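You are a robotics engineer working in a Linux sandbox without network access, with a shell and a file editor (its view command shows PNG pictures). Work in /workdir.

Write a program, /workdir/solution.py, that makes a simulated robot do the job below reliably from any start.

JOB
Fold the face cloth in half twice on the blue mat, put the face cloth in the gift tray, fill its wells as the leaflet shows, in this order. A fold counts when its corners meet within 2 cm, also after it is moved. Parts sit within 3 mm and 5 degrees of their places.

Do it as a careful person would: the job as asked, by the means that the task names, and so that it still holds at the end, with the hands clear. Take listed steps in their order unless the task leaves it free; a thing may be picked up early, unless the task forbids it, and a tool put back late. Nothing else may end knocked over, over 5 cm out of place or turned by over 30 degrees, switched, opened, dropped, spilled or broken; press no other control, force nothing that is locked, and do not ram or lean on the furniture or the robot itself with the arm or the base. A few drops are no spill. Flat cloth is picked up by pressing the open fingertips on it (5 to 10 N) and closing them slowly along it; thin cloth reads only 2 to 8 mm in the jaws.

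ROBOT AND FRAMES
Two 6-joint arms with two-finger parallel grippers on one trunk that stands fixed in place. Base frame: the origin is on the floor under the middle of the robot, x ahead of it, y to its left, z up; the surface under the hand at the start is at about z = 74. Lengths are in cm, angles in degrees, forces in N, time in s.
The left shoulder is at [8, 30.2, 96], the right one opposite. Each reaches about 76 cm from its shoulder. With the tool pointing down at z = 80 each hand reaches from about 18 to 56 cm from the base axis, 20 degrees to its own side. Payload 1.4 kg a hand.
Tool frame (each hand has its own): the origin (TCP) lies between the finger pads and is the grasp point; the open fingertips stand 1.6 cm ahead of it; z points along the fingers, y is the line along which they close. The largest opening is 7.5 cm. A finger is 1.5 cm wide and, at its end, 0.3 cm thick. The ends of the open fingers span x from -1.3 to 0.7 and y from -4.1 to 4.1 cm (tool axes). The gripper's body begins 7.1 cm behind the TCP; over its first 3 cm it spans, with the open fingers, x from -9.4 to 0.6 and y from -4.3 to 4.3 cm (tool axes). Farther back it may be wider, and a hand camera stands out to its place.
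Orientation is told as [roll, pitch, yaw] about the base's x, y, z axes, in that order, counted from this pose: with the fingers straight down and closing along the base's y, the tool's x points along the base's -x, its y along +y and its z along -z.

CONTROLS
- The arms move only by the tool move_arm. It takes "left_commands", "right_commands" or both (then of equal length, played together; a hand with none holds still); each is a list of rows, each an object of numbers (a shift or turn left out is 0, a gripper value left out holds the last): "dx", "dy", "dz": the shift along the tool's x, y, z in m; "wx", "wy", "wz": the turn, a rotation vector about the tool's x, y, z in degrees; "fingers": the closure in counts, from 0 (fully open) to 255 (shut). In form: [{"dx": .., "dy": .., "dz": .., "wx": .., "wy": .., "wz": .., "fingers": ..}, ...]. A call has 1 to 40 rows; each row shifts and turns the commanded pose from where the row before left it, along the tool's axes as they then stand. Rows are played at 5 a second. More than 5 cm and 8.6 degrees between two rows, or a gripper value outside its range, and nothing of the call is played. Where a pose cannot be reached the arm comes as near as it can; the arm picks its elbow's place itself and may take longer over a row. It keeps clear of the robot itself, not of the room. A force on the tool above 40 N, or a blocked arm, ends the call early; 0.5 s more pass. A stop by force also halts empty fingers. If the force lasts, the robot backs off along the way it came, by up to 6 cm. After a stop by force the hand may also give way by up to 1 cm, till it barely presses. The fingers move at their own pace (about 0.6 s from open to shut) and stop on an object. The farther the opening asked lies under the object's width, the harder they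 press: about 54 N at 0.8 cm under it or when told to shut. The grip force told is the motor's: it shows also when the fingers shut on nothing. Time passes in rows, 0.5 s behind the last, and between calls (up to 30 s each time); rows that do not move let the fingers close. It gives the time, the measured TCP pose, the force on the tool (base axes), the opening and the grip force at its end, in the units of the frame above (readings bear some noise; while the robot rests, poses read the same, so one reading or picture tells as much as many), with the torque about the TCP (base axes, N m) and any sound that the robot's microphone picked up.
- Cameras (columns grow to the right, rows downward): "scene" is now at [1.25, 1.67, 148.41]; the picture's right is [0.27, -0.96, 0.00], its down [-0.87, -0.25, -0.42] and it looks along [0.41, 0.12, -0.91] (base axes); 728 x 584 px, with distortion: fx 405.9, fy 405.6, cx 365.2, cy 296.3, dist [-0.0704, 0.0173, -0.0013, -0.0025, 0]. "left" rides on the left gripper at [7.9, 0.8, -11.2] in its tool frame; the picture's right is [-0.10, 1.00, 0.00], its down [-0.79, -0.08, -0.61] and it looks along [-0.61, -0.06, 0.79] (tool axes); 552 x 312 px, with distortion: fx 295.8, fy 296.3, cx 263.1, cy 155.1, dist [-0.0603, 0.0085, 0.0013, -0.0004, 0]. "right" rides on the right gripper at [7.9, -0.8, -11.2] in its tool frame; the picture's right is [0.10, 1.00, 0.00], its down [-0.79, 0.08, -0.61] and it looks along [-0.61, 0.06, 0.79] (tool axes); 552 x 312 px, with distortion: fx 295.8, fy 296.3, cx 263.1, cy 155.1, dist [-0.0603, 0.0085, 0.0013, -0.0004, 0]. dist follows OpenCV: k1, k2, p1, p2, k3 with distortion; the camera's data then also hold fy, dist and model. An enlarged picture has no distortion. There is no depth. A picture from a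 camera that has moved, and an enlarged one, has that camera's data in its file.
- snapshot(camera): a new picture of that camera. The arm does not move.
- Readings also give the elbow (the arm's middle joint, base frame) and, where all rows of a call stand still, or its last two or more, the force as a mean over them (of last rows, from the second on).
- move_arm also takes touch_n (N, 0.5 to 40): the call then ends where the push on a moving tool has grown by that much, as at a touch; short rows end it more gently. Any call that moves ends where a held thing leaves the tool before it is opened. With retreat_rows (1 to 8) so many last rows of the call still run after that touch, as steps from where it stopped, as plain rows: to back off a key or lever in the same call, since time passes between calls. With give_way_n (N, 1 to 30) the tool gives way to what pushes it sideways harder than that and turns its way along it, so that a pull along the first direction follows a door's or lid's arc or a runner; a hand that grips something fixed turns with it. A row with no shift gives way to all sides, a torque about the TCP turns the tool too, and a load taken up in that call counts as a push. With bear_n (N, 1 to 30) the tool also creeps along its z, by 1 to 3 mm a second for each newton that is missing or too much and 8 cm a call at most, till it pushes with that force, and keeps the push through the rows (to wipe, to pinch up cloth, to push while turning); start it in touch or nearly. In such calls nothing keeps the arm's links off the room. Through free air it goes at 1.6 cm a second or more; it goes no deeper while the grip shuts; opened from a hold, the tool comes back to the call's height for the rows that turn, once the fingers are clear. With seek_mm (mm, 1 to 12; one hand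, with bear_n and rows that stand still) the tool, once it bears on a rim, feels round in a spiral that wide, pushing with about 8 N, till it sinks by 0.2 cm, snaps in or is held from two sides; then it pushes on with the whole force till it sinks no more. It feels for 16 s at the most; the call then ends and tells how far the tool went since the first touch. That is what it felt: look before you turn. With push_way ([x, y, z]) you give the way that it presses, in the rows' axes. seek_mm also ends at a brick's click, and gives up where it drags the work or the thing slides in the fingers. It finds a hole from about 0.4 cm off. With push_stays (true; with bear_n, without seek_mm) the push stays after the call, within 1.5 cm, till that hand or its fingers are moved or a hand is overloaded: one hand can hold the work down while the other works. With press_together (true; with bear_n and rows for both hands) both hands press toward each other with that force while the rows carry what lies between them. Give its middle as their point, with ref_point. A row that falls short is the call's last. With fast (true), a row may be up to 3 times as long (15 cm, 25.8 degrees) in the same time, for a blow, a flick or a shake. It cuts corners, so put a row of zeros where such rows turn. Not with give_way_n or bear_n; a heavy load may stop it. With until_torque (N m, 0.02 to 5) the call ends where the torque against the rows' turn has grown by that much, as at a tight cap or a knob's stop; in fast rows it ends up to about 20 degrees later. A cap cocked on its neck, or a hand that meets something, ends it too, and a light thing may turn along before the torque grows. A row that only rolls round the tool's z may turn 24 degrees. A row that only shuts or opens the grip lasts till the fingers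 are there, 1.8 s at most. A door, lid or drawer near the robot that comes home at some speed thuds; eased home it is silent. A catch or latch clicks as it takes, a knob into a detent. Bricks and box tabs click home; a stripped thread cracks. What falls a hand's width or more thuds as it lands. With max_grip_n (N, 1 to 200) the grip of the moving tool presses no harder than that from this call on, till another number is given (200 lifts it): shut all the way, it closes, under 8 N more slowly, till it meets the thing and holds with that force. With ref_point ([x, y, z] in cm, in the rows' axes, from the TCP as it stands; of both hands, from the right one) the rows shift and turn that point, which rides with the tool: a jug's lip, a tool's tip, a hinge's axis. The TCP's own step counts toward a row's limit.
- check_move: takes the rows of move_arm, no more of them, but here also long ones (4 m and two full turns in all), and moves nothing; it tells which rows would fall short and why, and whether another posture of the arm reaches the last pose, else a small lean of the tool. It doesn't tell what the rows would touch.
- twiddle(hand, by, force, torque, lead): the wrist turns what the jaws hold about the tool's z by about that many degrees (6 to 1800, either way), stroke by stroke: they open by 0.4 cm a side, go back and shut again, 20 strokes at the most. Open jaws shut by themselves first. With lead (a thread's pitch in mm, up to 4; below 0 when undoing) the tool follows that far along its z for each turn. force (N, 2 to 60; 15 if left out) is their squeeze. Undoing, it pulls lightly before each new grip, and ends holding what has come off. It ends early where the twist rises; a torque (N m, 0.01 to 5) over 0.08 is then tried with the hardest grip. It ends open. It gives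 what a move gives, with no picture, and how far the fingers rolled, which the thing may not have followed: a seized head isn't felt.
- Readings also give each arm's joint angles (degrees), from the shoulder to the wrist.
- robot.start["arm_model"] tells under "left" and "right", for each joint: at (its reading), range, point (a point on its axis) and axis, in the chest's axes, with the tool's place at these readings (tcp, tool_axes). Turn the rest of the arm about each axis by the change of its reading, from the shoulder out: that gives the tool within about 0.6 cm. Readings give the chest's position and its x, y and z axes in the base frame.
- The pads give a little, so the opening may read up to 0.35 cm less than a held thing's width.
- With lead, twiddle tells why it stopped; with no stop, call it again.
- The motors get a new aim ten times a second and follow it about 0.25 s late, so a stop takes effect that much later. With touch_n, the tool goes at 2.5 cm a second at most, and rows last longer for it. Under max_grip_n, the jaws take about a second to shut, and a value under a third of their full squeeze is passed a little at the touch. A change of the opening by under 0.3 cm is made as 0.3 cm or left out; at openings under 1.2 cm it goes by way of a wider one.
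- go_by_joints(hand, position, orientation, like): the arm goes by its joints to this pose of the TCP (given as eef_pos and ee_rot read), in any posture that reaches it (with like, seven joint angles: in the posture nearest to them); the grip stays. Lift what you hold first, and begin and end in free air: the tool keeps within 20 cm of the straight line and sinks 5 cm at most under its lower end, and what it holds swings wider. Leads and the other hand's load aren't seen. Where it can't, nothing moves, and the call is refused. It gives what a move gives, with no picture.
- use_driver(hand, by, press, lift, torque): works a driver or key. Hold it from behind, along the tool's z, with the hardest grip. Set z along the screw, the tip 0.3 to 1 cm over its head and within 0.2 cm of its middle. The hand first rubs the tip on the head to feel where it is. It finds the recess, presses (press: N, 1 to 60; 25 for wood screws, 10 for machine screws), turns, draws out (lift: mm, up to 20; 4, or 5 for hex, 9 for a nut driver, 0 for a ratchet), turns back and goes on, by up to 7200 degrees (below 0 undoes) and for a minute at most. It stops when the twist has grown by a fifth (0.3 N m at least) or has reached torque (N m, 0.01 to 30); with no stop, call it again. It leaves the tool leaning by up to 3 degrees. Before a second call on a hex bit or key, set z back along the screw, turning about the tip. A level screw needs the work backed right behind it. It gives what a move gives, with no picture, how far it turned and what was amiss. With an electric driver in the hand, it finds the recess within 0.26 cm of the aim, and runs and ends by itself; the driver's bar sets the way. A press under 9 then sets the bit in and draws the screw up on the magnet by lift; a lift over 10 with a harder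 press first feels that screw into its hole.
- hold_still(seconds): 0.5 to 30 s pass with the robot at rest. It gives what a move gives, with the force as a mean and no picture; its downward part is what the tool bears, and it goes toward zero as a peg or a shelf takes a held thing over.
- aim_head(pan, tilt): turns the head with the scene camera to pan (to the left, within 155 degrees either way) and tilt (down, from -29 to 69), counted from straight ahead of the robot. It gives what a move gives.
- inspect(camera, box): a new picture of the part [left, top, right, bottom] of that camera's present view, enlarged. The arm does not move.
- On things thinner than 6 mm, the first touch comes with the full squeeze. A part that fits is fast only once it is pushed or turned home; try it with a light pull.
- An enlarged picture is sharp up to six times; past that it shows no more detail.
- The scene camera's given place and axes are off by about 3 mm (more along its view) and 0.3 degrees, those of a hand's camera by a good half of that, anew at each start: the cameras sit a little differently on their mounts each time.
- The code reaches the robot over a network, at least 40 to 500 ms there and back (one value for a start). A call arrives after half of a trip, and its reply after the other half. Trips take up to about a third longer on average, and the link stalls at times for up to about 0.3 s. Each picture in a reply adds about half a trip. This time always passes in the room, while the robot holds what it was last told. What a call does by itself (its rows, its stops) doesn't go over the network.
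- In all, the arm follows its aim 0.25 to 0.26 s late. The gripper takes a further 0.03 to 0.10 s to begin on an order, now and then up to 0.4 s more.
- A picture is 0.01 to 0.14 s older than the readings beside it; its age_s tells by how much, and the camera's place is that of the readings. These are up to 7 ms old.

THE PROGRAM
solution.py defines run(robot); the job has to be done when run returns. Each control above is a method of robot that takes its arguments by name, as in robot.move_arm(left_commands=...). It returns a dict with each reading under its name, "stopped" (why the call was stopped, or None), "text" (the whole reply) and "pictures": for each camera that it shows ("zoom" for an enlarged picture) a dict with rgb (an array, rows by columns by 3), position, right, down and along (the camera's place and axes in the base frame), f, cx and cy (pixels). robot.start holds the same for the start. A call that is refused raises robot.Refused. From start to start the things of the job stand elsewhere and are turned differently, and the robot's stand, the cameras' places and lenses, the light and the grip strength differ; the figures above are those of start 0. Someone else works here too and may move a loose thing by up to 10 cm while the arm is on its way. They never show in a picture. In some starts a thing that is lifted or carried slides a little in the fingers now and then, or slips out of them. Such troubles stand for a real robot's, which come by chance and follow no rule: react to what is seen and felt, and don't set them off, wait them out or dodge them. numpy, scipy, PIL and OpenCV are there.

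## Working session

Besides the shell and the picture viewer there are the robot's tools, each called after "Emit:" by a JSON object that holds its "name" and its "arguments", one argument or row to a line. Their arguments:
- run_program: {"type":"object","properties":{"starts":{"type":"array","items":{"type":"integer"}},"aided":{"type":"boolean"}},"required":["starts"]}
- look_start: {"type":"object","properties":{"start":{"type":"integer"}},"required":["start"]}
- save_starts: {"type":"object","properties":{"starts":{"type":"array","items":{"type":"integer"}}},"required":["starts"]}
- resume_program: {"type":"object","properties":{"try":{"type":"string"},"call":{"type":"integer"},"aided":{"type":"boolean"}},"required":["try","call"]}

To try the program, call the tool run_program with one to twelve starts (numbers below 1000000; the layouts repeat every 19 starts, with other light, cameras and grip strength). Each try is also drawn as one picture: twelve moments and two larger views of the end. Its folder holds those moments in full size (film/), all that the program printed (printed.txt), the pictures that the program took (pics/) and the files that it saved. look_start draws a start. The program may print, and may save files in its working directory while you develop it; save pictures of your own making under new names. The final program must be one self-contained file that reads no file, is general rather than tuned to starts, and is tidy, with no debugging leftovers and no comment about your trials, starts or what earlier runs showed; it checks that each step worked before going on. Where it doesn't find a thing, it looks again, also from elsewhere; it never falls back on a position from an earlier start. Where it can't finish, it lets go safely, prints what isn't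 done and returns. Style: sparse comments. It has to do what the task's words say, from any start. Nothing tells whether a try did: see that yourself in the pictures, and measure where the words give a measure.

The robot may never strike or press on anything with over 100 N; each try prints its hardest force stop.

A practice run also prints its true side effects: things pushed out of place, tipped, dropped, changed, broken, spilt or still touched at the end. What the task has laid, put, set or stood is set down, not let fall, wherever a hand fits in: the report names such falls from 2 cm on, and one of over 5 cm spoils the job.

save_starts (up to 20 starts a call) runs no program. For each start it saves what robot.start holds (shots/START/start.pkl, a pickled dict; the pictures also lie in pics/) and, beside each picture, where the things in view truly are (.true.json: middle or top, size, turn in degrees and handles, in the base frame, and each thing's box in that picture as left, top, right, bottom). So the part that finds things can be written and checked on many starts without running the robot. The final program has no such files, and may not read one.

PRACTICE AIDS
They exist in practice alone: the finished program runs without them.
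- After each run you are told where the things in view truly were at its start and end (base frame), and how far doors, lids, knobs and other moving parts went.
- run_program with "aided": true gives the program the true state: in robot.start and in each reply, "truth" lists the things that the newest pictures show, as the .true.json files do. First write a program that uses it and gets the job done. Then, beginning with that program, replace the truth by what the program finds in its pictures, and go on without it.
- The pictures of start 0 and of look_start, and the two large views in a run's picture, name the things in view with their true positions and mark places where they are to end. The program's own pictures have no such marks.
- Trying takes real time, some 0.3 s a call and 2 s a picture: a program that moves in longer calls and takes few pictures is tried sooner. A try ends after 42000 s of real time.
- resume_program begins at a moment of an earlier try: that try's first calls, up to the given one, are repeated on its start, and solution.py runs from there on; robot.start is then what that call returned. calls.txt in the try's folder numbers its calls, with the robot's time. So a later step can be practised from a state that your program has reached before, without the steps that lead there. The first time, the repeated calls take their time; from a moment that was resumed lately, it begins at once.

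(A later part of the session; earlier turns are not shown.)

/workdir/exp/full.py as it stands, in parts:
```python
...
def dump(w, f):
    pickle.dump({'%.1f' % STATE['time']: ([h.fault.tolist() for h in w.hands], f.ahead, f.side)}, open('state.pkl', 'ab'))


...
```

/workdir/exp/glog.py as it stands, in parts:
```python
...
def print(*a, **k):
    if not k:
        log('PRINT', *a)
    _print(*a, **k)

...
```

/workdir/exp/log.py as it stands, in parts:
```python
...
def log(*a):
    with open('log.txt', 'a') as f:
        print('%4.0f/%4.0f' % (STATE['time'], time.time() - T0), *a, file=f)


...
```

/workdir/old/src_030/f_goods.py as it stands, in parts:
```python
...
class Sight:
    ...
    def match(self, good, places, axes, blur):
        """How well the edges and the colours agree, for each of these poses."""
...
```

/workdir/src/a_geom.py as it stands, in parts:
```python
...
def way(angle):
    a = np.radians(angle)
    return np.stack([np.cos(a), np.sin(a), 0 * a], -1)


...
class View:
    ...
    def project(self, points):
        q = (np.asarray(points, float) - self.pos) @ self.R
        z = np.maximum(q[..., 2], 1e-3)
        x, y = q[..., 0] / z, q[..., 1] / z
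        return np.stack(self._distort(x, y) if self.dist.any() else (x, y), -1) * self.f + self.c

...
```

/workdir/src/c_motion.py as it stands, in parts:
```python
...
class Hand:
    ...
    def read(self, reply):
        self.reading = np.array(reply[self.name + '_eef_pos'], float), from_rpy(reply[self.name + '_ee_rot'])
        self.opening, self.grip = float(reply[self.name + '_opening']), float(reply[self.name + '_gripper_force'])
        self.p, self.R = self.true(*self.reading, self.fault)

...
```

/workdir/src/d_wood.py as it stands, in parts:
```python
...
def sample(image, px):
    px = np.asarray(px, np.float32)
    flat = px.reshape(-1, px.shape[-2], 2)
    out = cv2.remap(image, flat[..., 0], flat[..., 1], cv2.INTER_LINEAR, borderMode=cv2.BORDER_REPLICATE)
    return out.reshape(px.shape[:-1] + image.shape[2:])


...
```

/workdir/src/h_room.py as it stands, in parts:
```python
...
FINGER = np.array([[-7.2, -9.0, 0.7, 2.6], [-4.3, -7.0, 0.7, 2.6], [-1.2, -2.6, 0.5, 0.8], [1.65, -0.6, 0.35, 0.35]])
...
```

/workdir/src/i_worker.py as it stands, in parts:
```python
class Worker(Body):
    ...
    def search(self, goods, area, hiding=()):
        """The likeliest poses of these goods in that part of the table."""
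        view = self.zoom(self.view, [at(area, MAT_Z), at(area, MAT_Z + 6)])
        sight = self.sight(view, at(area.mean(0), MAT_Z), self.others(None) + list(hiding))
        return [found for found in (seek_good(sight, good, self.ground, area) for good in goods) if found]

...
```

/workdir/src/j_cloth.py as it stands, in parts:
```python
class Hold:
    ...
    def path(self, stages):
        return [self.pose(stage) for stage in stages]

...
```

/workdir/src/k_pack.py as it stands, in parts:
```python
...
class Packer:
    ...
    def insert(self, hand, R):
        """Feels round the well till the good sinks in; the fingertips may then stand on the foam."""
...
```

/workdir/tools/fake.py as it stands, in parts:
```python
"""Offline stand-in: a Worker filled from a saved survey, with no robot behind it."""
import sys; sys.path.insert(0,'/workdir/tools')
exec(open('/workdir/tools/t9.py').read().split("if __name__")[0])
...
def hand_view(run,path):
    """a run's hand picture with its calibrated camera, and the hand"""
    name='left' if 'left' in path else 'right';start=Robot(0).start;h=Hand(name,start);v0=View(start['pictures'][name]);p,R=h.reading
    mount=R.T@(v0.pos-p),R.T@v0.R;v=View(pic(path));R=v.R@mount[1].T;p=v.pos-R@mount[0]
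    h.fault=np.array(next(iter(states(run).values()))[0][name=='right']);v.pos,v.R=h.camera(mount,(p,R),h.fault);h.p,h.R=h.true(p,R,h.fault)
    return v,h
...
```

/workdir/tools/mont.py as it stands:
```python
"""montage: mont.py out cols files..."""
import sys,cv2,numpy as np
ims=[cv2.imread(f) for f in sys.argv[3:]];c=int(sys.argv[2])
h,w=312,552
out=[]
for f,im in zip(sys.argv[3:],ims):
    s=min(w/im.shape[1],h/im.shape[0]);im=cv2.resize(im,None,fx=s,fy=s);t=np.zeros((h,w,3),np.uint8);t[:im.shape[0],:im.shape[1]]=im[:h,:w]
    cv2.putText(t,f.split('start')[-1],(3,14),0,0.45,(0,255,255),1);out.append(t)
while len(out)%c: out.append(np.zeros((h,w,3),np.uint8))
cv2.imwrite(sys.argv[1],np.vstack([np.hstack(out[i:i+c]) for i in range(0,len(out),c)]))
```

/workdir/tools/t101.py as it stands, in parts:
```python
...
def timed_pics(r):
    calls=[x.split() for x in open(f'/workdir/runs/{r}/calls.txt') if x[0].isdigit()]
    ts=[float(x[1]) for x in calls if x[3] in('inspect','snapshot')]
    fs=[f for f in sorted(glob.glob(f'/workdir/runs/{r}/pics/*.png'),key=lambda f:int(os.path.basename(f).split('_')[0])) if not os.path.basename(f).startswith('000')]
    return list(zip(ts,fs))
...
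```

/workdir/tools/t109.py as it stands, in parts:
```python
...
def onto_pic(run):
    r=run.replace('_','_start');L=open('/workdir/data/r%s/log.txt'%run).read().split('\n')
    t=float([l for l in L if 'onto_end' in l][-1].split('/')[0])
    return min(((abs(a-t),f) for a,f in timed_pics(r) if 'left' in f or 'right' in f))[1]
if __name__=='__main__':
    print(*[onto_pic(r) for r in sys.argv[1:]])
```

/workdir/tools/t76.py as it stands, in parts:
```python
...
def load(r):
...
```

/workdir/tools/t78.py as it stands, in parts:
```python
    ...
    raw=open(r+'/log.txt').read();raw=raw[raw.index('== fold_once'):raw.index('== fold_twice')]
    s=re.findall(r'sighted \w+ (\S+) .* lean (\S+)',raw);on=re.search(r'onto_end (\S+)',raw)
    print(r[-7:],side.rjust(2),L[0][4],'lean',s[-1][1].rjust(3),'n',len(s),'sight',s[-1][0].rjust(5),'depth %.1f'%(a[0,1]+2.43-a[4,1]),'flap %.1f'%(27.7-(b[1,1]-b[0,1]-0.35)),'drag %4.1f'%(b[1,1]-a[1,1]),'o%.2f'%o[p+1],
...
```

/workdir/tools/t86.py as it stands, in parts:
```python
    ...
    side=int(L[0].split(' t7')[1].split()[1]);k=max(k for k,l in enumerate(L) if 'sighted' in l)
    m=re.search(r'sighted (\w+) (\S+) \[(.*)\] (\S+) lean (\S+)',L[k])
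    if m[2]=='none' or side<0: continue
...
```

View /workdir/pics/a.png

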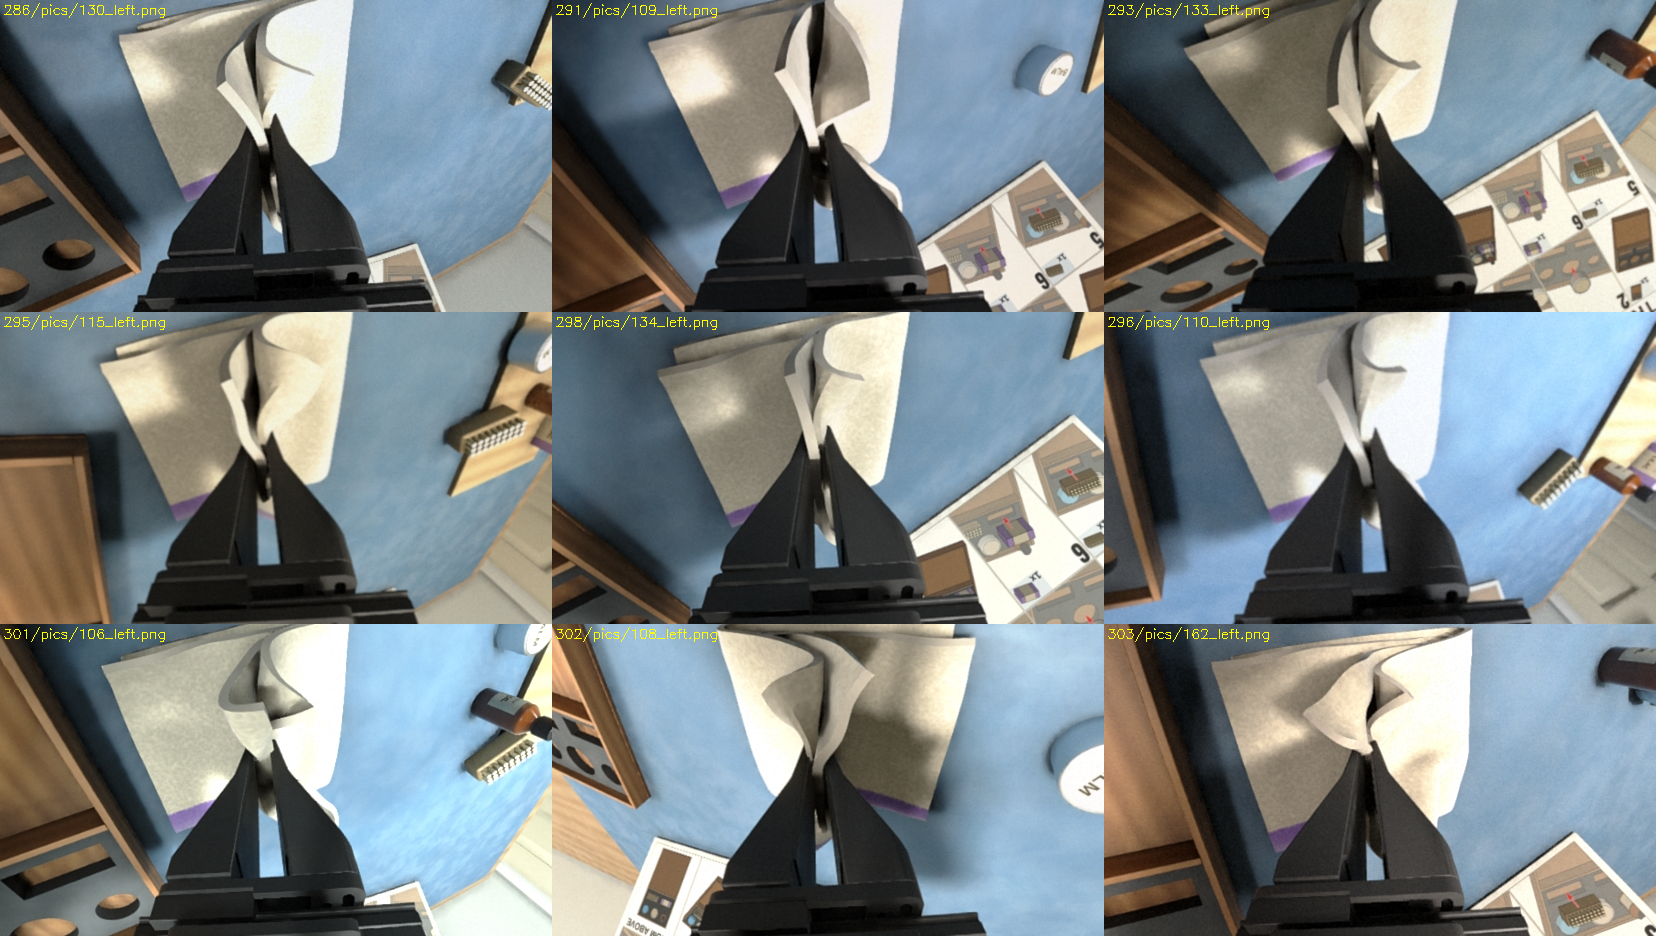

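```bash
cd /workdir; cat src/h_room.py; sed -n 60,136p src/a_geom.py; python3 tools/mont.py pics/a.png 3 runs/039_start286/pics/000_left.png runs/039_start291/pics/000_left.png runs/039_start295/pics/000_right.png
```

```text
FINGERTIP = np.array([-0.1, 0.0, 1.6])
STAND = at(rectangle((20, 42), (-3.5, 0)), 89.5)
CAMERA = np.array([7.9, 0.0, -11.2])
# Along a finger: z, the least and the greatest x, and the thickness.
FINGER = np.array([[-7.2, -9.0, 0.7, 2.6], [-4.3, -7.0, 0.7, 2.6], [-1.2, -2.6, 0.5, 0.8], [1.65, -0.6, 0.35, 0.35]])


def finger_solids(opening):
    """The two fingers and the gripper's body in tool axes, each as the corners of a convex solid."""
    finger = np.vstack([grid((low, high), (opening / 2, opening / 2 + thick), [z]) for z, low, high, thick in FINGER])
    return [finger, finger * [1, -1, 1], grid((-9.4, 0.8), (-4.4, 4.4), (-6.3, -8.0))]


def finger_points(opening):
    levels = np.array([1.65, 0.8, 0, -1.2, -2.3, -3.3, -4.3, -5.7, -7.2])
    slices = zip(levels, *(np.interp(levels, FINGER[:, 0], FINGER[:, k]) for k in (1, 2, 3)))
    finger = np.vstack([grid(np.linspace(low, high, 2 + int((high - low) / 1.6)), (opening / 2, opening / 2 + thick), [z])
                        for z, low, high, thick in slices])
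    return np.vstack([finger, finger * [1, -1, 1]])


def hand_balls():
    """The rest of the hand as rows of x, y, z and radius."""
    body = grid(np.linspace(-8.2, -0.6, 5), np.linspace(-3.1, 3.1, 4), [-8.3], [1.6])
    return np.vstack([body, [[-4.4, 0, -12.5, 5.0], [-4.4, 0, -16.6, 4.5], [4.0, 0, -12.5, 2.0], [8.0, 0, -11.8, 2.4]]])


def outline_round(points):
    flat = np.asarray(points, np.float32)[:, :2].copy()
    return cv2.approxPolyDP(cv2.convexHull(flat), 0.08, True)[:, 0].astype(float)


class Room:
    """What stands on and round the table, as upright prisms."""
    BALLS = hand_balls()

    def __init__(self):
        self.prisms = {}
        self.put('stand', [STAND])

    def put(self, name, solids):
        self.prisms[name] = [(outline_round(solid), solid[:, 2].max()) for solid in solids]

    def gap(self, points, radii=0.0, but=(), far=4.0):
        """How far, up to far, each set of points or balls is from the nearest thing."""
        gaps, radii = np.full(points.shape[:-1], far), np.broadcast_to(radii, points.shape[:-1])
        for name, prisms in self.prisms.items():
            for outline, top in prisms if name not in but else ():
                reach = (radii + far)[..., None]
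                near = ((points < at(outline.max(0), top) + reach) & (points > at(outline.min(0), 0) - reach)).all(-1)
                apart = np.maximum(outside_by(outline, points[near]), points[near][:, 2] - top) - radii[near]
                gaps[near] = np.minimum(gaps[near], apart)
        return gaps.min(-1)

    def clearance(self, hand, p, R, opening, but=(), load=None):
        """The gap between the arm, with the tool at each of these poses, and the things."""
        def placed(points):
            return points @ R.swapaxes(-1, -2) + p[..., None, :]
        _, _, elbow, knuckle, _, _ = hand.kin.chain(p, R)[1]
        arm = np.stack([knuckle, 0.75 * knuckle + 0.25 * elbow, 0.5 * (knuckle + elbow)], -2)
        balls = np.concatenate([placed(self.BALLS[:, :3]), arm], -2)
        radii = np.r_[self.BALLS[:, 3], 5.0, 4.5, 4.5]
        fingers = finger_points(opening)
        gaps = [self.gap(balls, radii, but) - 0.4, self.gap(placed(fingers), 0.0, but),
                (balls[..., 2] - radii).min(-1) - MAT_Z - 0.4, placed(fingers[fingers[:, 2] < -3])[..., 2].min(-1) - MAT_Z]
        return np.min(gaps + ([] if load is None else [self.gap(placed(load), 0.0, but), placed(load)[..., 2].min(-1) - MAT_Z]), 0)

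    def ease(self, hand, p, R, opening, but=(), load=None):
        """The lesser of that gap and the room left in the joints, at six degrees to the cm."""
        ease = np.atleast_1d(hand.margin(p, R) / 6)
        p, R, fit = p.reshape(-1, 3), R.reshape(-1, 3, 3), ease.reshape(-1)
        reached = np.nonzero(fit > 0)[0]
        for some in np.array_split(reached, 1 + len(reached) // 500) if len(reached) else ():
            fit[some] = np.minimum(fit[some], self.clearance(hand, p[some], R[some], opening, but, load))
        return fit.reshape(ease.shape)
    v = np.radians(v)
    if v.ndim == 1:
        return cv2.Rodrigues(v)[0]
    return Rotation.from_rotvec(v.reshape(-1, 3)).as_matrix().reshape(v.shape + (3,))


def tilt_of(R):
    return np.degrees(np.arccos(np.clip(R[..., 2, 2], -1, 1)))


def to_rotvec(R):
    return np.degrees(Rotation.from_matrix(R).as_rotvec())


def from_rpy(rpy):
    return Rotation.from_euler('xyz', rpy, degrees=True).as_matrix() @ DOWN_POSE


def to_rpy(R):
    return Rotation.from_matrix(R @ DOWN_POSE).as_euler('xyz', degrees=True)


class View:
    """A picture with its camera."""

    def __init__(self, pic):
        self.rgb = pic['rgb']
        self.pos = np.array(pic['position'], float)
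        u, _, vt = np.linalg.svd(np.array([pic['right'], pic['down'], pic['along']], float).T)
        self.R = u @ vt
        self.f = np.array([pic['f'], pic.get('fy', pic['f'])], float)
        self.c = np.array([pic['cx'], pic['cy']], float)
        self.dist = np.array(pic.get('dist', np.zeros(5)), float)
        self.h, self.w = self.rgb.shape[:2]

    def _distort(self, x, y):
        k1, k2, p1, p2, k3 = self.dist
        r2 = np.minimum(x * x + y * y, 2.0)
        k = 1 + r2 * (k1 + r2 * (k2 + r2 * k3))
        return (x * k + 2 * p1 * x * y + p2 * (r2 + 2 * x * x),
                y * k + p1 * (r2 + 2 * y * y) + 2 * p2 * x * y)

    def project(self, points):
        q = (np.asarray(points, float) - self.pos) @ self.R
        z = np.maximum(q[..., 2], 1e-3)
        x, y = q[..., 0] / z, q[..., 1] / z
        return np.stack(self._distort(x, y) if self.dist.any() else (x, y), -1) * self.f + self.c

    def holds(self, points, margin=0):
        px = self.project(points)
        ahead = (np.asarray(points, float) - self.pos) @ self.R[:, 2] > 2
        return ahead & (px >= margin).all(-1) & (px < [self.w - margin, self.h - margin]).all(-1)

    def shifted(self, x):
        """The same picture, with the camera turned by x[:3] and shifted by x[3:]."""
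        view = copy.copy(self)
        view.R, view.pos = from_rotvec(x[:3]) @ self.R, self.pos + x[3:]
        return view

    def scaled(self, factor):
        view = copy.copy(self)
        view.w, view.h = round(self.w * factor), round(self.h * factor)
        view.rgb = cv2.resize(self.rgb, (view.w, view.h), interpolation=cv2.INTER_AREA)
        ratio = np.array([view.w / self.w, view.h / self.h])
        view.f, view.c = self.f * ratio, (self.c + 0.5) * ratio - 0.5
        return view

    def rays(self, px):
        n = (np.asarray(px, float) - self.c) / self.f
        p = n.copy()
        for _ in range(6 if self.dist.any() else 0):
            p += n - np.stack(self._distort(p[..., 0], p[..., 1]), -1)
        return np.concatenate([p, np.ones_like(p[..., :1])], -1) @ self.R.T

    def on_level(self, px, z):
        d = self.rays(px)
        return self.pos + d * ((z - self.pos[2]) / np.minimum(d[..., 2], -1e-3))[..., None]
```

View /workdir/pics/a.png

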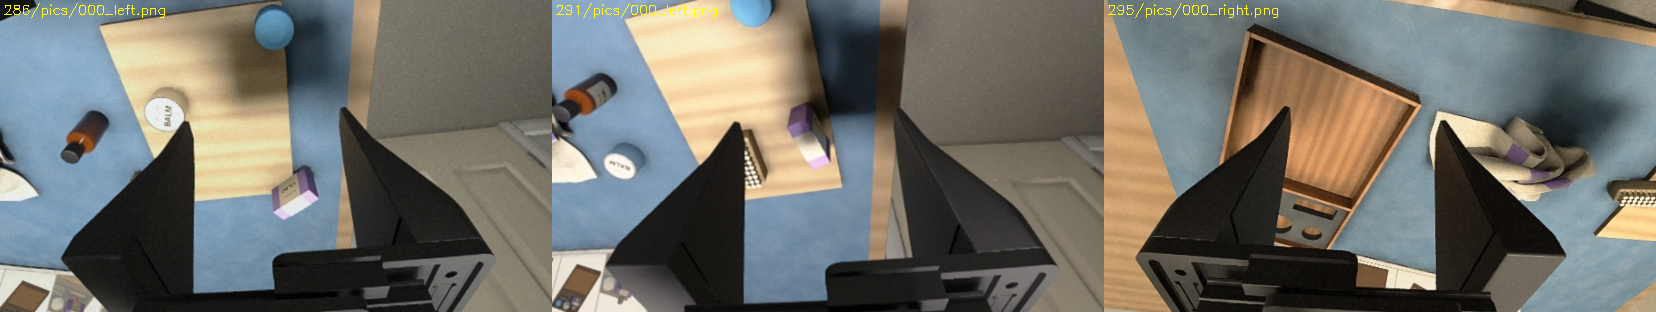

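```bash
cd /workdir; cat > tools/t110.py <<'E'
"""camera-to-finger offset along the closing line, against the second fold's landing"""
import sys;sys.path.insert(0,'/workdir/tools')
from fake import *
import subprocess,re
def mid(v,p,R,opening):
    z=np.linspace(1.2,-1.0,12);x=np.interp(z,FINGER[:,0],FINGER[:,1]);steps=np.arange(-0.9,0.9,0.02);out=[]
    light=np.log(cv2.GaussianBlur(v.rgb,(0,0),0.7).max(-1).astype(np.float32)+8)
    for s in (1,-1):
        P=np.stack(np.broadcast_arrays(x[:,None],s*(opening/2+steps),z[:,None]),-1)
        l=sample(light,v.project(P@R.T+p));d=l[:,:-8]-l[:,8:]
        out.append(s*np.median(steps[4:-4][d.argmax(1)]))
    return np.array(out)
if __name__=='__main__':
  T=subprocess.run(['python3','tools/t78.py']+sys.argv[1:],capture_output=True,text=True).stdout.strip().split('\n');X=[]
  for l in T:
    run=l[:7];r=run.replace('_','_start');L=open('/workdir/data/r%s/log.txt'%run).read().split('\n')
    k=[n for n,q in enumerate(L) if 'onto_end' in q][-1];s=[q for q in L[:k] if 'sighted' in q][-1];t=float(s.split('/')[0])
    try: f=min(((abs(a-t),f) for a,f in timed_pics(r) if 'left' in f or 'right' in f))[1]
    except Exception as e: print(run,'no pics');continue
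    v,h=hand_view(r,f);m=mid(v,h.p,h.R,5.21)
    v0,h0=hand_view(r,'/workdir/runs/%s/pics/000_%s.png'%(r,h.name));m0=mid(v0,h0.p,h0.R,7.5)
    inward=float(re.search(r'\] (\S+) lean',s)[1]);sign=np.sign(h.R[:,1]@way(inward))
    err=float(re.search(r'err +(\S+)',l)[1]);print(run,h.name,'%+d'%sign,'mid %.2f half %.2f | start %.2f %.2f | mount %.2f'%(m.mean(),(m[0]-m[1])/2,m0.mean(),(m0[0]-m0[1])/2,h.fault[16]),'c %.2f err %.1f'%(sign*m.mean(),err),re.search(r' o\S+',l)[0]);X.append([sign*m.mean(),err])
  X=np.array(X);print(np.corrcoef(X.T)[0,1],np.polyfit(*X.T,1),X.std(0))
E
python3 tools/t110.py 036 037 038 039 2>&1 | tail -45
```

```text
036_228 left -1 mid -0.33 half -0.49 | start 0.12 -0.06 | mount -0.04 c 0.33 err -0.0  o0.67
036_230 left -1 mid -0.19 half -0.18 | start 0.04 0.04 | mount -0.03 c 0.19 err -0.1  o0.63
036_231 left -1 mid 0.06 half 0.03 | start 0.06 0.00 | mount 0.08 c -0.06 err 0.6  o0.70
036_232 left -1 mid -0.14 half -0.14 | start 0.06 0.06 | mount -0.04 c 0.14 err 0.9  o0.79
036_233 left -1 mid -0.24 half -0.27 | start 0.06 0.04 | mount -0.01 c 0.24 err -0.5  o0.66
036_235 left -1 mid -0.31 half -0.47 | start 0.17 -0.03 | mount 0.13 c 0.31 err -0.2  o0.59
036_237 left -1 mid -0.14 half -0.09 | start 0.02 0.10 | mount 0.04 c 0.14 err 1.3  o0.70
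036_239 left -1 mid -0.03 half -0.17 | start 0.16 0.04 | mount 0.01 c 0.03 err 0.9  o0.76
036_240 left -1 mid -0.23 half -0.26 | start 0.06 -0.00 | mount -0.08 c 0.23 err 0.9  o0.61
036_243 left -1 mid -0.35 half -0.47 | start 0.06 -0.07 | mount 0.10 c 0.35 err 0.2  o0.75
036_244 left -1 mid -0.07 half -0.14 | start 0.06 -0.02 | mount -0.06 c 0.07 err -0.2  o0.78
036_245 left +1 mid 0.08 half -0.02 | start 0.07 -0.01 | mount 0.10 c 0.08 err 0.1  o0.68
037_247 left -1 mid -0.14 half -0.26 | start 0.08 -0.04 | mount 0.00 c 0.14 err 0.6  o0.65
037_248 left -1 mid 0.04 half 0.05 | start 0.04 0.08 | mount -0.13 c -0.04 err 1.5  o0.70
037_249 left -1 mid -0.24 half -0.34 | start 0.08 0.00 | mount 0.00 c 0.24 err 0.5  o0.74
037_251 left -1 mid 0.10 half 0.05 | start 0.09 0.05 | mount -0.08 c -0.10 err 0.7  o0.70
037_253 left -1 mid 0.07 half -0.01 | start 0.07 -0.02 | mount -0.00 c -0.07 err -0.1  o1.00
037_255 left -1 mid 0.04 half -0.04 | start 0.03 -0.05 | mount -0.10 c -0.04 err 0.9  o0.62
037_256 left -1 mid -0.34 half -0.37 | start 0.11 0.06 | mount 0.01 c 0.34 err 0.5  o0.65
037_257 left -1 mid -0.38 half -0.38 | start 0.04 0.05 | mount 0.00 c 0.38 err 0.7  o0.70
037_259 left -1 mid -0.29 half -0.35 | start 0.04 0.02 | mount 0.14 c 0.29 err 0.4  o0.65
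037_260 left -1 mid -0.40 half -0.42 | start 0.05 0.03 | mount -0.05 c 0.40 err 0.1  o0.62
037_261 left -1 mid -0.33 half -0.37 | start 0.07 0.03 | mount 0.05 c 0.33 err 0.4  o0.72
037_265 left -1 mid 0.16 half 0.14 | start 0.03 -0.00 | mount -0.05 c -0.16 err 0.1  o0.93
038_266 left -1 mid -0.27 half -0.27 | start 0.03 0.04 | mount -0.10 c 0.27 err 0.2  o0.63
038_276 left -1 mid 0.07 half 0.07 | start 0.08 0.12 | mount -0.19 c -0.07 err -0.6  o0.61
038_278 left -1 mid -0.25 half -0.23 | start 0.01 0.04 | mount 0.13 c 0.25 err 0.8  o0.68
038_279 left -1 mid -0.37 half -0.39 | start 0.02 0.02 | mount -0.00 c 0.37 err -0.1  o0.67
038_280 left -1 mid -0.26 half -0.27 | start 0.04 0.06 | mount 0.02 c 0.26 err 0.5  o0.65
038_283 left +1 mid 0.08 half -0.02 | start 0.06 -0.01 | mount 0.06 c 0.08 err -0.1  o0.70
039_286 left -1 mid -0.29 half -0.31 | start 0.02 0.02 | mount -0.10 c 0.29 err 1.4  o0.68
039_288 left -1 mid 0.08 half -0.02 | start 0.09 -0.01 | mount 0.13 c -0.08 err 0.5  o0.71
039_291 left -1 mid -0.37 half -0.45 | start 0.10 0.08 | mount -0.02 c 0.37 err 1.2  o0.74
039_293 left -1 mid -0.02 half 0.08 | start -0.02 0.12 | mount -0.03 c 0.02 err 0.8  o0.73
039_294 left -1 mid -0.21 half -0.36 | start 0.13 -0.01 | mount 0.08 c 0.21 err 0.7  o0.73
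039_295 left -1 mid -0.34 half -0.41 | start 0.08 -0.01 | mount 0.20 c 0.34 err -0.5  o0.69
039_296 left -1 mid 0.04 half 0.07 | start 0.01 0.09 | mount 0.08 c -0.04 err 0.2  o0.72
039_298 left -1 mid 0.03 half 0.00 | start 0.04 0.04 | mount -0.10 c -0.03 err -0.3  o0.74
039_300 left -1 mid -0.26 half -0.36 | start 0.07 -0.01 | mount 0.13 c 0.26 err 0.3  o0.73
039_301 left -1 mid -0.20 half -0.19 | start 0.02 -0.02 | mount -0.01 c 0.20 err 0.4  o0.85
039_302 left +1 mid 0.10 half 0.00 | start 0.09 0.02 | mount -0.05 c 0.10 err 0.6  o0.64
039_303 left -1 mid -0.20 half -0.20 | start 0.03 0.01 | mount 0.06 c 0.20 err -1.4  o0.48
-0.03260909888961746 [-0.1  0.4] [0.2 0.6]
```

```bash
cd /workdir; python3 tools/t67.py data/r039_286 data/r039_295 data/r038_276 data/r037_248 | cut -c1-130; grep -n "def tipped" -A8 src/*.py
```

```text
# data/r039_286 side 1 [1 2 3 0]
 1r l (-38.9 -52.3 25.4) o5.17 1(0.0 0.0 0.4) 2(0.2 1.2 1.7) 3(-0.4 -26.3 1.4) 0(-0.1 -27.5 0.3) t75.8
20r l (3.2 -24.8 5.8) o5.17 1(0.0 0.0 0.4) 2(0.2 1.2 1.7) 3(-0.4 -26.3 1.4) 0(-0.1 -27.5 0.3) t75.8
          sighted left 0.73 [33.  32.8 74. ] -93 lean 0
 1r l (3.1 -25.5 3.1) o5.17 1(0.0 0.0 0.4) 2(0.2 1.2 1.7) 3(-0.4 -26.3 1.4) 0(-0.1 -27.5 0.3) t75.8
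 1r l (3.5 -25.8 3.2) o5.17 1(0.0 0.0 0.4) 2(0.2 1.2 1.7) 3(-0.4 -26.3 1.4) 0(-0.1 -27.5 0.3) t75.8
 1r l (3.5 -25.7 3.1) o5.17 1(0.0 0.0 0.4) 2(0.2 1.2 1.7) 3(-0.4 -26.3 1.4) 0(-0.1 -27.5 0.3) t75.8
 1r l (3.3 -25.7 3.1) o5.17 1(0.0 0.0 0.4) 2(0.2 1.2 1.7) 3(-0.4 -26.3 1.4) 0(-0.1 -27.5 0.3) t75.8
 7r l (3.4 -25.7 2.7) o5.17 1(0.0 0.0 0.4) 2(0.2 1.2 1.7) 3(-0.4 -26.3 1.4) 0(-0.1 -27.5 0.3) t75.8
 7r l (3.3 -25.7 1.4) o5.17 1(0.0 0.0 0.4) 2(0.2 1.2 1.7) 3(-0.3 -26.2 1.5) 0(-0.1 -27.5 0.3) t75.8
10r l (3.2 -23.5 1.7) o0.84 1(-0.2 -0.3 0.4) 2(0.0 0.7 1.7) 3(0.0 -24.6 3.5) 0(1.3 -26.4 1.5) t77.5
 1r l (3.2 -23.3 2.9) o0.68 1(-0.2 -0.3 0.4) 2(0.0 0.7 1.7) 3(-0.2 -24.2 4.4) 0(1.2 -26.0 2.1) t78.5
 4r l (3.4 -19.1 5.6) o0.68 1(-0.2 -0.3 0.4) 2(0.0 0.7 1.7) 3(0.0 -18.7 7.3) 0(1.3 -21.7 4.8) t81.3
11r l (3.7 -4.3 8.2) o0.65 1(-0.2 -0.3 0.4) 2(0.0 0.7 1.6) 3(0.6 -2.6 9.2) 0(1.7 -7.0 8.2) t83.5
 4r l (3.7 -1.8 5.9) o0.65 1(-0.2 -0.3 0.4) 2(-0.1 0.7 1.5) 3(0.6 -0.2 6.8) 0(1.8 -4.5 5.9) t81.0
 1r l (3.4 -2.2 5.5) o0.65 1(-0.2 -0.3 0.4) 2(-0.1 0.7 1.5) 3(0.4 -0.6 6.4) 0(1.4 -4.8 5.4) t80.6
 1r l (3.4 -2.3 5.3) o0.65 1(-0.2 -0.3 0.4) 2(-0.1 0.7 1.4) 3(0.4 -0.6 6.2) 0(1.3 -4.9 5.3) t80.5
 1r l (3.4 -2.2 4.5) o0.65 1(-0.2 -0.3 0.4) 2(-0.2 0.7 1.4) 3(0.7 -0.1 5.3) 0(1.4 -4.7 4.3) t79.7
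 1r l (3.4 -2.2 4.4) o4.26 1(-0.2 -0.3 0.4) 2(-0.2 0.7 1.3) 3(0.3 0.9 4.4) 0(0.4 -1.1 5.3) t79.3
12r l (3.3 4.5 9.9) o4.26 1(-0.2 -0.3 0.3) 2(-0.3 0.7 0.7) 3(-0.0 2.1 1.3) 0(0.1 1.1 2.6) t77.1
26r l (-38.5 -51.8 25.3) o4.26 1(-0.2 -0.3 0.3) 2(-0.3 0.7 0.7) 3(-0.0 2.1 1.3) 0(0.1 1.1 2.6) t77.1
# data/r039_295 side 1 [1 2 3 0]
 1r l (-36.1 -46.8 25.3) o5.24 1(0.0 0.0 0.4) 2(0.4 0.9 2.1) 3(0.8 -26.2 1.6) 0(0.9 -27.6 0.3) t76.1
18r l (5.3 -26.3 6.2) o5.24 1(0.0 0.0 0.4) 2(0.4 0.9 2.1) 3(0.8 -26.2 1.6) 0(0.9 -27.6 0.3) t76.1
          sighted left 0.24 [34. 43. 74.] -90 lean 0
 1r l (5.4 -26.6 3.4) o5.24 1(0.0 0.0 0.4) 2(0.4 0.9 2.1) 3(0.8 -26.2 1.6) 0(0.9 -27.6 0.3) t76.1
 1r l (5.5 -26.7 3.2) o5.24 1(0.0 0.0 0.4) 2(0.4 0.9 2.1) 3(0.8 -26.2 1.6) 0(0.9 -27.6 0.3) t76.1
 7r l (5.6 -26.7 2.6) o5.24 1(0.0 0.0 0.4) 2(0.4 0.9 2.1) 3(0.8 -26.2 1.6) 0(0.9 -27.6 0.3) t76.1
 7r l (5.5 -26.7 1.9) o5.24 1(0.0 0.0 0.4) 2(0.4 0.9 2.1) 3(0.9 -26.2 1.6) 0(0.9 -27.6 0.3) t76.1
10r l (5.4 -24.6 2.1) o0.83 1(0.0 -0.2 0.4) 2(0.4 0.6 2.1) 3(1.8 -25.3 3.3) 0(2.1 -27.2 0.9) t77.5
 1r l (5.3 -24.4 3.3) o0.69 1(0.0 -0.2 0.4) 2(0.4 0.6 2.1) 3(1.3 -24.5 4.6) 0(2.2 -27.0 1.1) t78.6
 3r l (5.4 -20.8 5.6) o0.69 1(0.0 -0.2 0.4) 2(0.4 0.7 2.1) 3(1.2 -19.7 7.0) 0(2.8 -23.8 4.4) t81.0
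12r l (4.7 -5.6 8.0) o0.67 1(0.0 -0.2 0.4) 2(0.4 0.7 2.1) 3(0.2 -3.9 8.5) 0(1.2 -8.3 7.9) t82.7
 4r l (4.7 -3.0 5.6) o0.67 1(0.0 -0.2 0.4) 2(0.4 0.7 2.0) 3(0.2 -1.5 6.1) 0(1.2 -5.6 5.7) t80.3
 1r l (4.6 -3.3 5.3) o0.67 1(0.0 -0.2 0.4) 2(0.4 0.7 2.0) 3(0.1 -1.5 5.8) 0(1.1 -5.8 5.3) t80.1
 1r l (4.6 -3.3 5.4) o0.67 1(0.0 -0.2 0.4) 2(0.4 0.7 2.0) 3(0.1 -1.6 5.9) 0(1.1 -5.9 5.4) t80.2
 1r l (4.5 -3.2 4.5) o0.67 1(0.0 -0.2 0.4) 2(0.4 0.7 2.0) 3(0.1 -1.4 5.0) 0(1.0 -5.9 4.6) t79.8
 1r l (4.4 -3.3 4.4) o4.27 1(0.0 -0.2 0.4) 2(0.2 0.8 1.7) 3(-0.4 -0.2 3.4) 0(-0.5 -1.1 4.2) t78.4
12r l (4.2 3.7 10.0) o4.27 1(0.0 -0.2 0.4) 2(-0.0 0.8 1.0) 3(-0.7 0.2 1.6) 0(-0.7 -0.5 2.9) t76.9
24r l (-35.8 -46.7 25.1) o4.27 1(0.0 -0.2 0.4) 2(-0.0 0.8 1.0) 3(-0.7 0.2 1.6) 0(-0.7 -0.5 2.9) t76.9
# data/r038_276 side 1 [1 2 3 0]
 1r l (-43.3 -43.9 25.1) o5.18 1(0.0 0.0 0.4) 2(0.5 1.5 1.8) 3(0.2 -26.0 1.5) 0(0.3 -27.7 0.3) t75.8
20r l (4.8 -25.4 5.9) o5.18 1(0.0 0.0 0.4) 2(0.5 1.5 1.8) 3(0.2 -26.0 1.5) 0(0.3 -27.7 0.3) t75.8
          sighted left 0.57 [39.1 40.2 74. ] -94 lean 0
 1r l (4.8 -25.8 3.2) o5.18 1(0.0 0.0 0.4) 2(0.5 1.5 1.8) 3(0.2 -26.0 1.5) 0(0.3 -27.7 0.3) t75.8
 7r l (4.7 -25.8 2.4) o5.18 1(0.0 0.0 0.4) 2(0.5 1.5 1.8) 3(0.2 -26.0 1.5) 0(0.3 -27.7 0.3) t75.8
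 7r l (4.8 -25.8 1.3) o5.18 1(0.0 0.0 0.4) 2(0.5 1.5 1.8) 3(0.4 -26.0 1.7) 0(0.3 -27.7 0.3) t75.8
10r l (4.7 -23.6 1.6) o0.79 1(-0.0 -0.2 0.4) 2(0.5 1.3 1.8) 3(2.5 -21.6 3.3) 0(1.6 -23.7 2.7) t77.3
 1r l (4.7 -23.5 2.5) o0.61 1(-0.0 -0.2 0.4) 2(0.5 1.3 1.8) 3(1.1 -22.9 4.2) 0(1.1 -24.6 2.9) t78.2
 4r l (4.8 -19.6 5.3) o0.61 1(-0.0 -0.2 0.4) 2(0.5 1.3 1.8) 3(0.5 -20.2 6.7) 0(1.0 -21.0 5.5) t80.7
12r l (4.4 -4.3 7.6) o0.58 1(-0.0 -0.2 0.4) 2(0.5 1.3 1.8) 3(0.1 -4.1 8.6) 0(0.3 -5.2 7.6) t82.6
 4r l (4.3 -1.4 5.2) o0.58 1(-0.0 -0.1 0.4) 2(0.5 1.3 1.8) 3(0.0 -1.1 6.2) 0(0.4 -2.2 5.1) t80.2
 1r l (4.3 -1.4 5.3) o0.58 1(-0.0 -0.1 0.4) 2(0.5 1.3 1.8) 3(0.0 -1.1 6.2) 0(0.3 -2.2 5.2) t80.2
 1r l (4.3 -1.6 5.5) o0.58 1(-0.0 -0.1 0.4) 2(0.5 1.3 1.8) 3(0.0 -1.3 6.4) 0(0.3 -2.4 5.4) t80.4
 1r l (4.1 -1.2 4.6) o0.58 1(-0.0 -0.1 0.4) 2(0.4 1.3 1.7) 3(-0.0 -0.9 5.5) 0(0.2 -2.1 4.5) t79.5
 1r l (4.2 -1.3 4.6) o4.28 1(-0.0 -0.1 0.4) 2(0.4 1.3 1.6) 3(-0.6 0.3 3.1) 0(-0.4 -0.7 3.1) t78.0
12r l (4.1 5.4 10.0) o4.28 1(-0.0 -0.1 0.3) 2(0.2 1.3 0.8) 3(-0.8 0.6 1.4) 0(-0.6 -0.5 2.1) t76.8
24r l (-43.6 -43.8 24.9) o4.28 1(-0.0 -0.1 0.3) 2(0.2 1.3 0.8) 3(-0.8 0.6 1.4) 0(-0.6 -0.5 2.1) t76.8
# data/r037_248 side 1 [1 2 3 0]
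 1r l (-37.9 -55.8 25.2) o5.17 1(0.0 0.0 0.4) 2(0.3 1.1 1.9) 3(-0.2 -26.3 1.5) 0(0.1 -27.4 0.3) t75.9
21r l (4.1 -26.1 6.3) o5.17 1(0.0 0.0 0.4) 2(0.3 1.1 1.9) 3(-0.2 -26.3 1.5) 0(0.1 -27.4 0.3) t75.9
          sighted left 0.38 [32.8 29.9 74. ] -93 lean 0
 1r l (4.2 -26.4 3.6) o5.17 1(0.0 0.0 0.4) 2(0.3 1.1 1.9) 3(-0.2 -26.3 1.5) 0(0.1 -27.4 0.3) t75.9
 1r l (4.2 -26.4 3.1) o5.17 1(0.0 0.0 0.4) 2(0.3 1.1 1.9) 3(-0.2 -26.3 1.5) 0(0.1 -27.4 0.3) t75.9
 1r l (4.4 -26.5 3.0) o5.17 1(0.0 0.0 0.4) 2(0.3 1.1 1.9) 3(-0.2 -26.3 1.5) 0(0.1 -27.4 0.3) t75.9
 1r l (4.3 -26.4 3.1) o5.17 1(0.0 0.0 0.4) 2(0.3 1.1 1.9) 3(-0.2 -26.3 1.5) 0(0.1 -27.4 0.3) t75.9
 7r l (4.2 -26.4 2.7) o5.17 1(0.0 0.0 0.4) 2(0.3 1.1 1.9) 3(-0.2 -26.3 1.5) 0(0.1 -27.4 0.3) t75.9
 7r l (4.2 -26.4 1.2) o5.17 1(0.0 0.0 0.4) 2(0.3 1.1 1.9) 3(-0.1 -26.3 1.6) 0(0.1 -27.4 0.3) t75.9
10r l (4.0 -24.2 1.5) o0.86 1(-0.0 -0.1 0.4) 2(0.3 0.9 1.9) 3(1.0 -25.3 3.7) 0(1.5 -26.6 1.0) t77.7
 1r l (4.0 -23.9 2.5) o0.70 1(-0.0 -0.2 0.4) 2(0.2 0.7 1.9) 3(0.8 -24.5 4.8) 0(1.6 -26.2 1.6) t78.8
 4r l (4.1 -20.1 5.5) o0.70 1(-0.0 -0.2 0.4) 2(0.2 0.7 1.9) 3(0.8 -20.1 7.9) 0(1.8 -22.4 4.8) t81.9
11r l (4.4 -5.3 7.9) o0.68 1(-0.0 -0.2 0.4) 2(0.2 0.8 1.9) 3(1.1 -3.2 9.5) 0(1.6 -7.4 7.9) t83.5
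 4r l (4.4 -2.4 5.5) o0.68 1(-0.0 -0.2 0.4) 2(0.1 0.8 1.8) 3(1.0 -0.6 7.2) 0(1.6 -4.6 5.5) t81.2
 1r l (4.2 -2.6 5.4) o0.68 1(-0.0 -0.2 0.4) 2(0.1 0.8 1.8) 3(0.9 -0.6 7.0) 0(1.3 -4.8 5.4) t81.0
 1r l (4.1 -2.7 5.3) o0.68 1(-0.0 -0.2 0.4) 2(0.1 0.8 1.7) 3(0.9 -0.5 6.7) 0(0.9 -4.7 5.2) t80.8
 1r l (4.1 -2.6 4.6) o0.68 1(-0.0 -0.2 0.4) 2(0.0 0.8 1.7) 3(1.0 -0.1 5.9) 0(0.8 -4.5 4.4) t80.0
 1r l (4.0 -2.5 4.5) o4.29 1(-0.0 -0.2 0.4) 2(0.0 0.8 1.6) 3(0.2 1.1 4.6) 0(0.2 -0.6 5.2) t79.2
12r l (4.0 4.3 9.9) o4.29 1(-0.0 -0.2 0.3) 2(-0.2 0.8 0.7) 3(-0.0 2.3 1.3) 0(0.0 1.2 2.7) t77.1
30r l (-37.9 -55.6 25.2) o4.29 1(-0.0 -0.2 0.3) 2(-0.2 0.8 0.7) 3(-0.0 2.3 1.3) 0(0.0 1.2 2.7) t77.1
src/b_kin.py:84:def tipped(yaw, lean, toward, tip):
src/b_kin.py-85-    """As grip_axes, with the fingers swung by tip toward that heading."""
src/b_kin.py-86-    return turn(way(toward - 90), tip) @ grip_axes(yaw, lean)
```

```bash
cd /workdir; cat > tools/t111.py <<'E'
"""second fold: what the landing goes with"""
import sys,glob,subprocess,re,numpy as np
np.set_printoptions(precision=2,suppress=True,linewidth=200)
g=lambda l:np.array(re.findall(r'\((\S+) (\S+) (\S+)\)',l),float)
rows=[]
for r in sorted(sum((glob.glob('data/r%s_*'%n) for n in sys.argv[1:]),[])):
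    L=subprocess.run(['python3','tools/t67.py',r],capture_output=True,text=True).stdout.strip().split('\n')
    L=[l for l in L[1:] if re.match(r' ?\d+r',l)]
    o=[float(re.search(r' o(\S+)',l)[1]) for l in L]
    p=[n for n,l in enumerate(L) if l.startswith('10r') and o[n]<1.5 and o[n-1]>4][-1]
    k=[n for n in range(p,len(L)) if o[n]>4][0]
    hov,a,b,up,c,d,e=g(L[p-3]),g(L[p-1]),g(L[p]),g(L[p+1]),g(L[k-1]),g(L[k]),g(L[-1])
    err=(e[3,1]+e[4,1]-e[1,1]-e[2,1])/2
    if not .55<o[p+1]<.8: continue
    rows.append(dict(run=int(r[6:9]),err=err,zc=a[0,2],zp=b[0,2],zr=c[0,2],dz=c[0,2]-a[0,2],dzp=c[0,2]-b[0,2],o=o[p+1],o0=o[p],slide=b[0,1]-a[0,1],miss=a[0,1]-hov[0,1],
      sumhd=(c[0,1]-c[2,1])+(a[0,1]+2.43-a[4,1]),difhd=(c[0,1]-c[2,1])-(a[0,1]+2.43-a[4,1]),apos=a[0,0]-a[4,0],aland=c[0,0]-c[1,0],drag=b[2,1]-a[2,1],asideP=a[3,1]-a[4,1],asideR=a[2,1]-a[1,1],
      len=a[1,1]-a[4,1],z3=c[3,2]-c[0,2],z0=c[4,2]-c[0,2],held=c[3,1]-c[2,1],c3=b[3,1]-b[0,1],c0=b[4,1]-b[0,1],z2=c[2,2]))
K=list(rows[0]);X=np.array([[r[k] for k in K] for r in rows])
for n in set(X[:,0]): m=X[:,0]==n;X[m,1:]-=X[m,1:].mean(0)
print(len(X),'sd err %.2f'%X[:,1].std())
for i,k in enumerate(K[2:],2): print(k.ljust(7),'mean %.2f sd %.2f r %.2f slope %.2f'%(np.mean([r[k] for r in rows]),X[:,i].std(),np.corrcoef(X[:,1],X[:,i])[0,1],np.polyfit(X[:,i],X[:,1],1)[0]))
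import pickle;pickle.dump((K,X),open('data/t111.pkl','wb'))
E
python3 tools/t111.py 036 037 038 039
```

```text
38 sd err 0.49
zc      mean 1.56 sd 0.21 r -0.36 slope -0.86
zp      mean 1.79 sd 0.20 r -0.41 slope -0.99
zr      mean 4.55 sd 0.08 r -0.25 slope -1.49
dz      mean 2.99 sd 0.21 r 0.26 slope 0.59
dzp     mean 2.76 sd 0.21 r 0.30 slope 0.69
o       mean 0.69 sd 0.05 r 0.21 slope 2.24
o0      mean 0.80 sd 0.05 r 0.13 slope 1.18
slide   mean 2.18 sd 0.11 r 0.13 slope 0.57
miss    mean 0.02 sd 0.05 r 0.12 slope 1.10
sumhd   mean 0.77 sd 0.83 r -0.25 slope -0.15
difhd   mean -6.85 sd 0.22 r 0.14 slope 0.31
apos    mean 3.92 sd 0.46 r -0.45 slope -0.48
aland   mean 4.02 sd 0.48 r -0.25 slope -0.26
drag    mean -0.23 sd 0.13 r -0.15 slope -0.57
asideP  mean 1.36 sd 0.36 r -0.36 slope -0.49
asideR  mean 1.02 sd 0.35 r 0.28 slope 0.40
len     mean 27.46 sd 0.16 r -0.29 slope -0.86
z3      mean 0.59 sd 0.57 r 0.41 slope 0.35
z0      mean -0.14 sd 0.54 r 0.21 slope 0.19
held    mean -1.68 sd 0.93 r 0.16 slope 0.09
c3      mean -0.88 sd 0.90 r -0.04 slope -0.02
c0      mean -2.33 sd 0.83 r 0.15 slope 0.09
z2      mean 1.62 sd 0.24 r -0.11 slope -0.23
```

```bash
cd /workdir; python3 - <<'E'
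import pickle,numpy as np,itertools
K,X=pickle.load(open('data/t111.pkl','rb'));y=X[:,1]
use=[k for k in K[2:] if k not in('held','z3','z0','c3','c0','z2')]
def loo(ks):
    A=np.c_[X[:,[K.index(k) for k in ks]],np.ones(len(y))];H=A@np.linalg.pinv(A);r=(y-H@y)/(1-np.diag(H));return r.std(),(np.linalg.pinv(A)@y)[:-1].round(2)
for n in(1,2,3,4):
    R=sorted((loo(ks)[0],ks) for ks in itertools.combinations(use,n))[:4]
    for s,ks in R: print('%.3f'%s,ks,loo(ks)[1])
E
python3 tools/t78.py 036 | cut -c1-200
```

```text
0.462 ('apos',) [-0.48]
0.470 ('zp',) [-0.99]
0.481 ('zc',) [-0.86]
0.484 ('asideP',) [-0.49]
0.429 ('apos', 'asideR') [-0.55  0.54]
0.439 ('asideP', 'asideR') [-0.71  0.66]
0.440 ('sumhd', 'apos') [-0.2  -0.54]
0.449 ('apos', 'len') [-0.5  -0.93]
0.367 ('apos', 'asideP', 'asideR') [-0.54 -0.69  0.78]
0.401 ('sumhd', 'apos', 'asideR') [-0.19 -0.61  0.53]
0.404 ('zp', 'asideP', 'asideR') [-0.88 -0.62  0.67]
0.409 ('zc', 'asideP', 'asideR') [-0.83 -0.65  0.7 ]
0.361 ('zp', 'apos', 'asideP', 'asideR') [-0.52 -0.46 -0.64  0.77]
0.366 ('dzp', 'apos', 'asideP', 'asideR') [ 0.45 -0.49 -0.65  0.8 ]
0.367 ('sumhd', 'apos', 'asideP', 'asideR') [-0.1  -0.57 -0.59  0.74]
0.367 ('zc', 'apos', 'asideP', 'asideR') [-0.47 -0.46 -0.65  0.79]
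036_228  1 l lean   0 n 1 sight  0.75 depth 3.8 flap 4.2 drag -0.2 o0.67 onto  0.24 hand -2.9 z4.5 held  1.1 -2.8 open  2.1  1.5 land 2.5 2.3 err -0.0 sum 1.1 t77.0
036_230  1 l lean   0 n 1 sight  0.14 depth 4.9 flap 5.9 drag -0.1 o0.63 onto  0.55 hand -1.7 z4.6 held  0.3 -2.5 open  0.9  1.2 land 0.8 1.4 err -0.1 sum 0.5 t77.3
036_231  1 l lean  15 n 1 sight  0.47 depth 4.1 flap 4.8 drag -0.1 o0.70 onto  0.44 hand -2.4 z4.5 held  0.7 -1.0 open  2.1  1.1 land 3.0 1.8 err  0.6 sum 2.1 t77.0
036_232  1 l lean   0 n 3 sight  0.82 depth 3.9 flap 4.6 drag  0.0 o0.79 onto  0.19 hand -3.1 z4.5 held -1.6 -2.2 open  3.3  2.3 land 4.5 3.2 err  0.9 sum 1.7 t77.3
036_233  1 l lean   0 n 1 sight  0.37 depth 4.4 flap 4.8 drag -0.2 o0.66 onto  0.22 hand -2.2 z4.6 held  0.3 -2.2 open  1.5  1.0 land 1.6 1.8 err -0.5 sum -0.2 t77.5
036_235  1 l lean   0 n 1 sight  0.71 depth 3.4 flap 3.8 drag -0.1 o0.59 onto -0.10 hand -3.2 z4.6 held  2.2 -2.5 open  3.0  1.9 land 3.5 2.4 err -0.2 sum 1.3 t77.0
036_237  1 l lean   0 n 1 sight  0.96 depth 3.3 flap 3.9 drag -0.1 o0.70 onto  0.41 hand -2.9 z4.5 held  2.2 -2.2 open  3.1  1.3 land 4.5 3.3 err  1.3 sum 2.0 t77.0
036_239  1 l lean   0 n 3 sight  0.63 depth 4.0 flap 5.4 drag  0.0 o0.76 onto  0.10 hand -3.0 z4.6 held -1.5 -1.9 open  3.5  2.1 land 4.6 2.6 err  0.9 sum 2.6 t77.3
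036_240  1 l lean   0 n 1 sight  1.39 depth 3.5 flap 4.2 drag -0.2 o0.61 onto  0.01 hand -3.4 z4.5 held  2.9 -0.4 open  3.6  1.2 land 3.9 2.9 err  0.9 sum 2.7 t77.4
036_243  1 l lean   0 n 1 sight  0.77 depth 3.7 flap 3.9 drag  0.0 o0.75 onto  0.31 hand -3.0 z4.6 held  1.2 -2.8 open  2.8  1.9 land 3.4 2.5 err  0.2 sum 1.6 t77.0
036_244  1 l lean   0 n 2 sight  0.69 depth 4.5 flap 5.6 drag  0.0 o0.78 onto  0.02 hand -2.4 z4.6 held -2.6 -3.6 open  1.9  0.8 land 2.9 1.4 err -0.2 sum 1.5 t77.7
036_245 -1 l lean   0 n 1 sight -0.23 depth 4.0 flap 4.8 drag -0.3 o0.68 onto  0.33 hand -2.9 z4.6 held  2.1 -3.0 open  2.7  1.5 land 3.0 2.1 err  0.1 sum 1.8 t77.9
```

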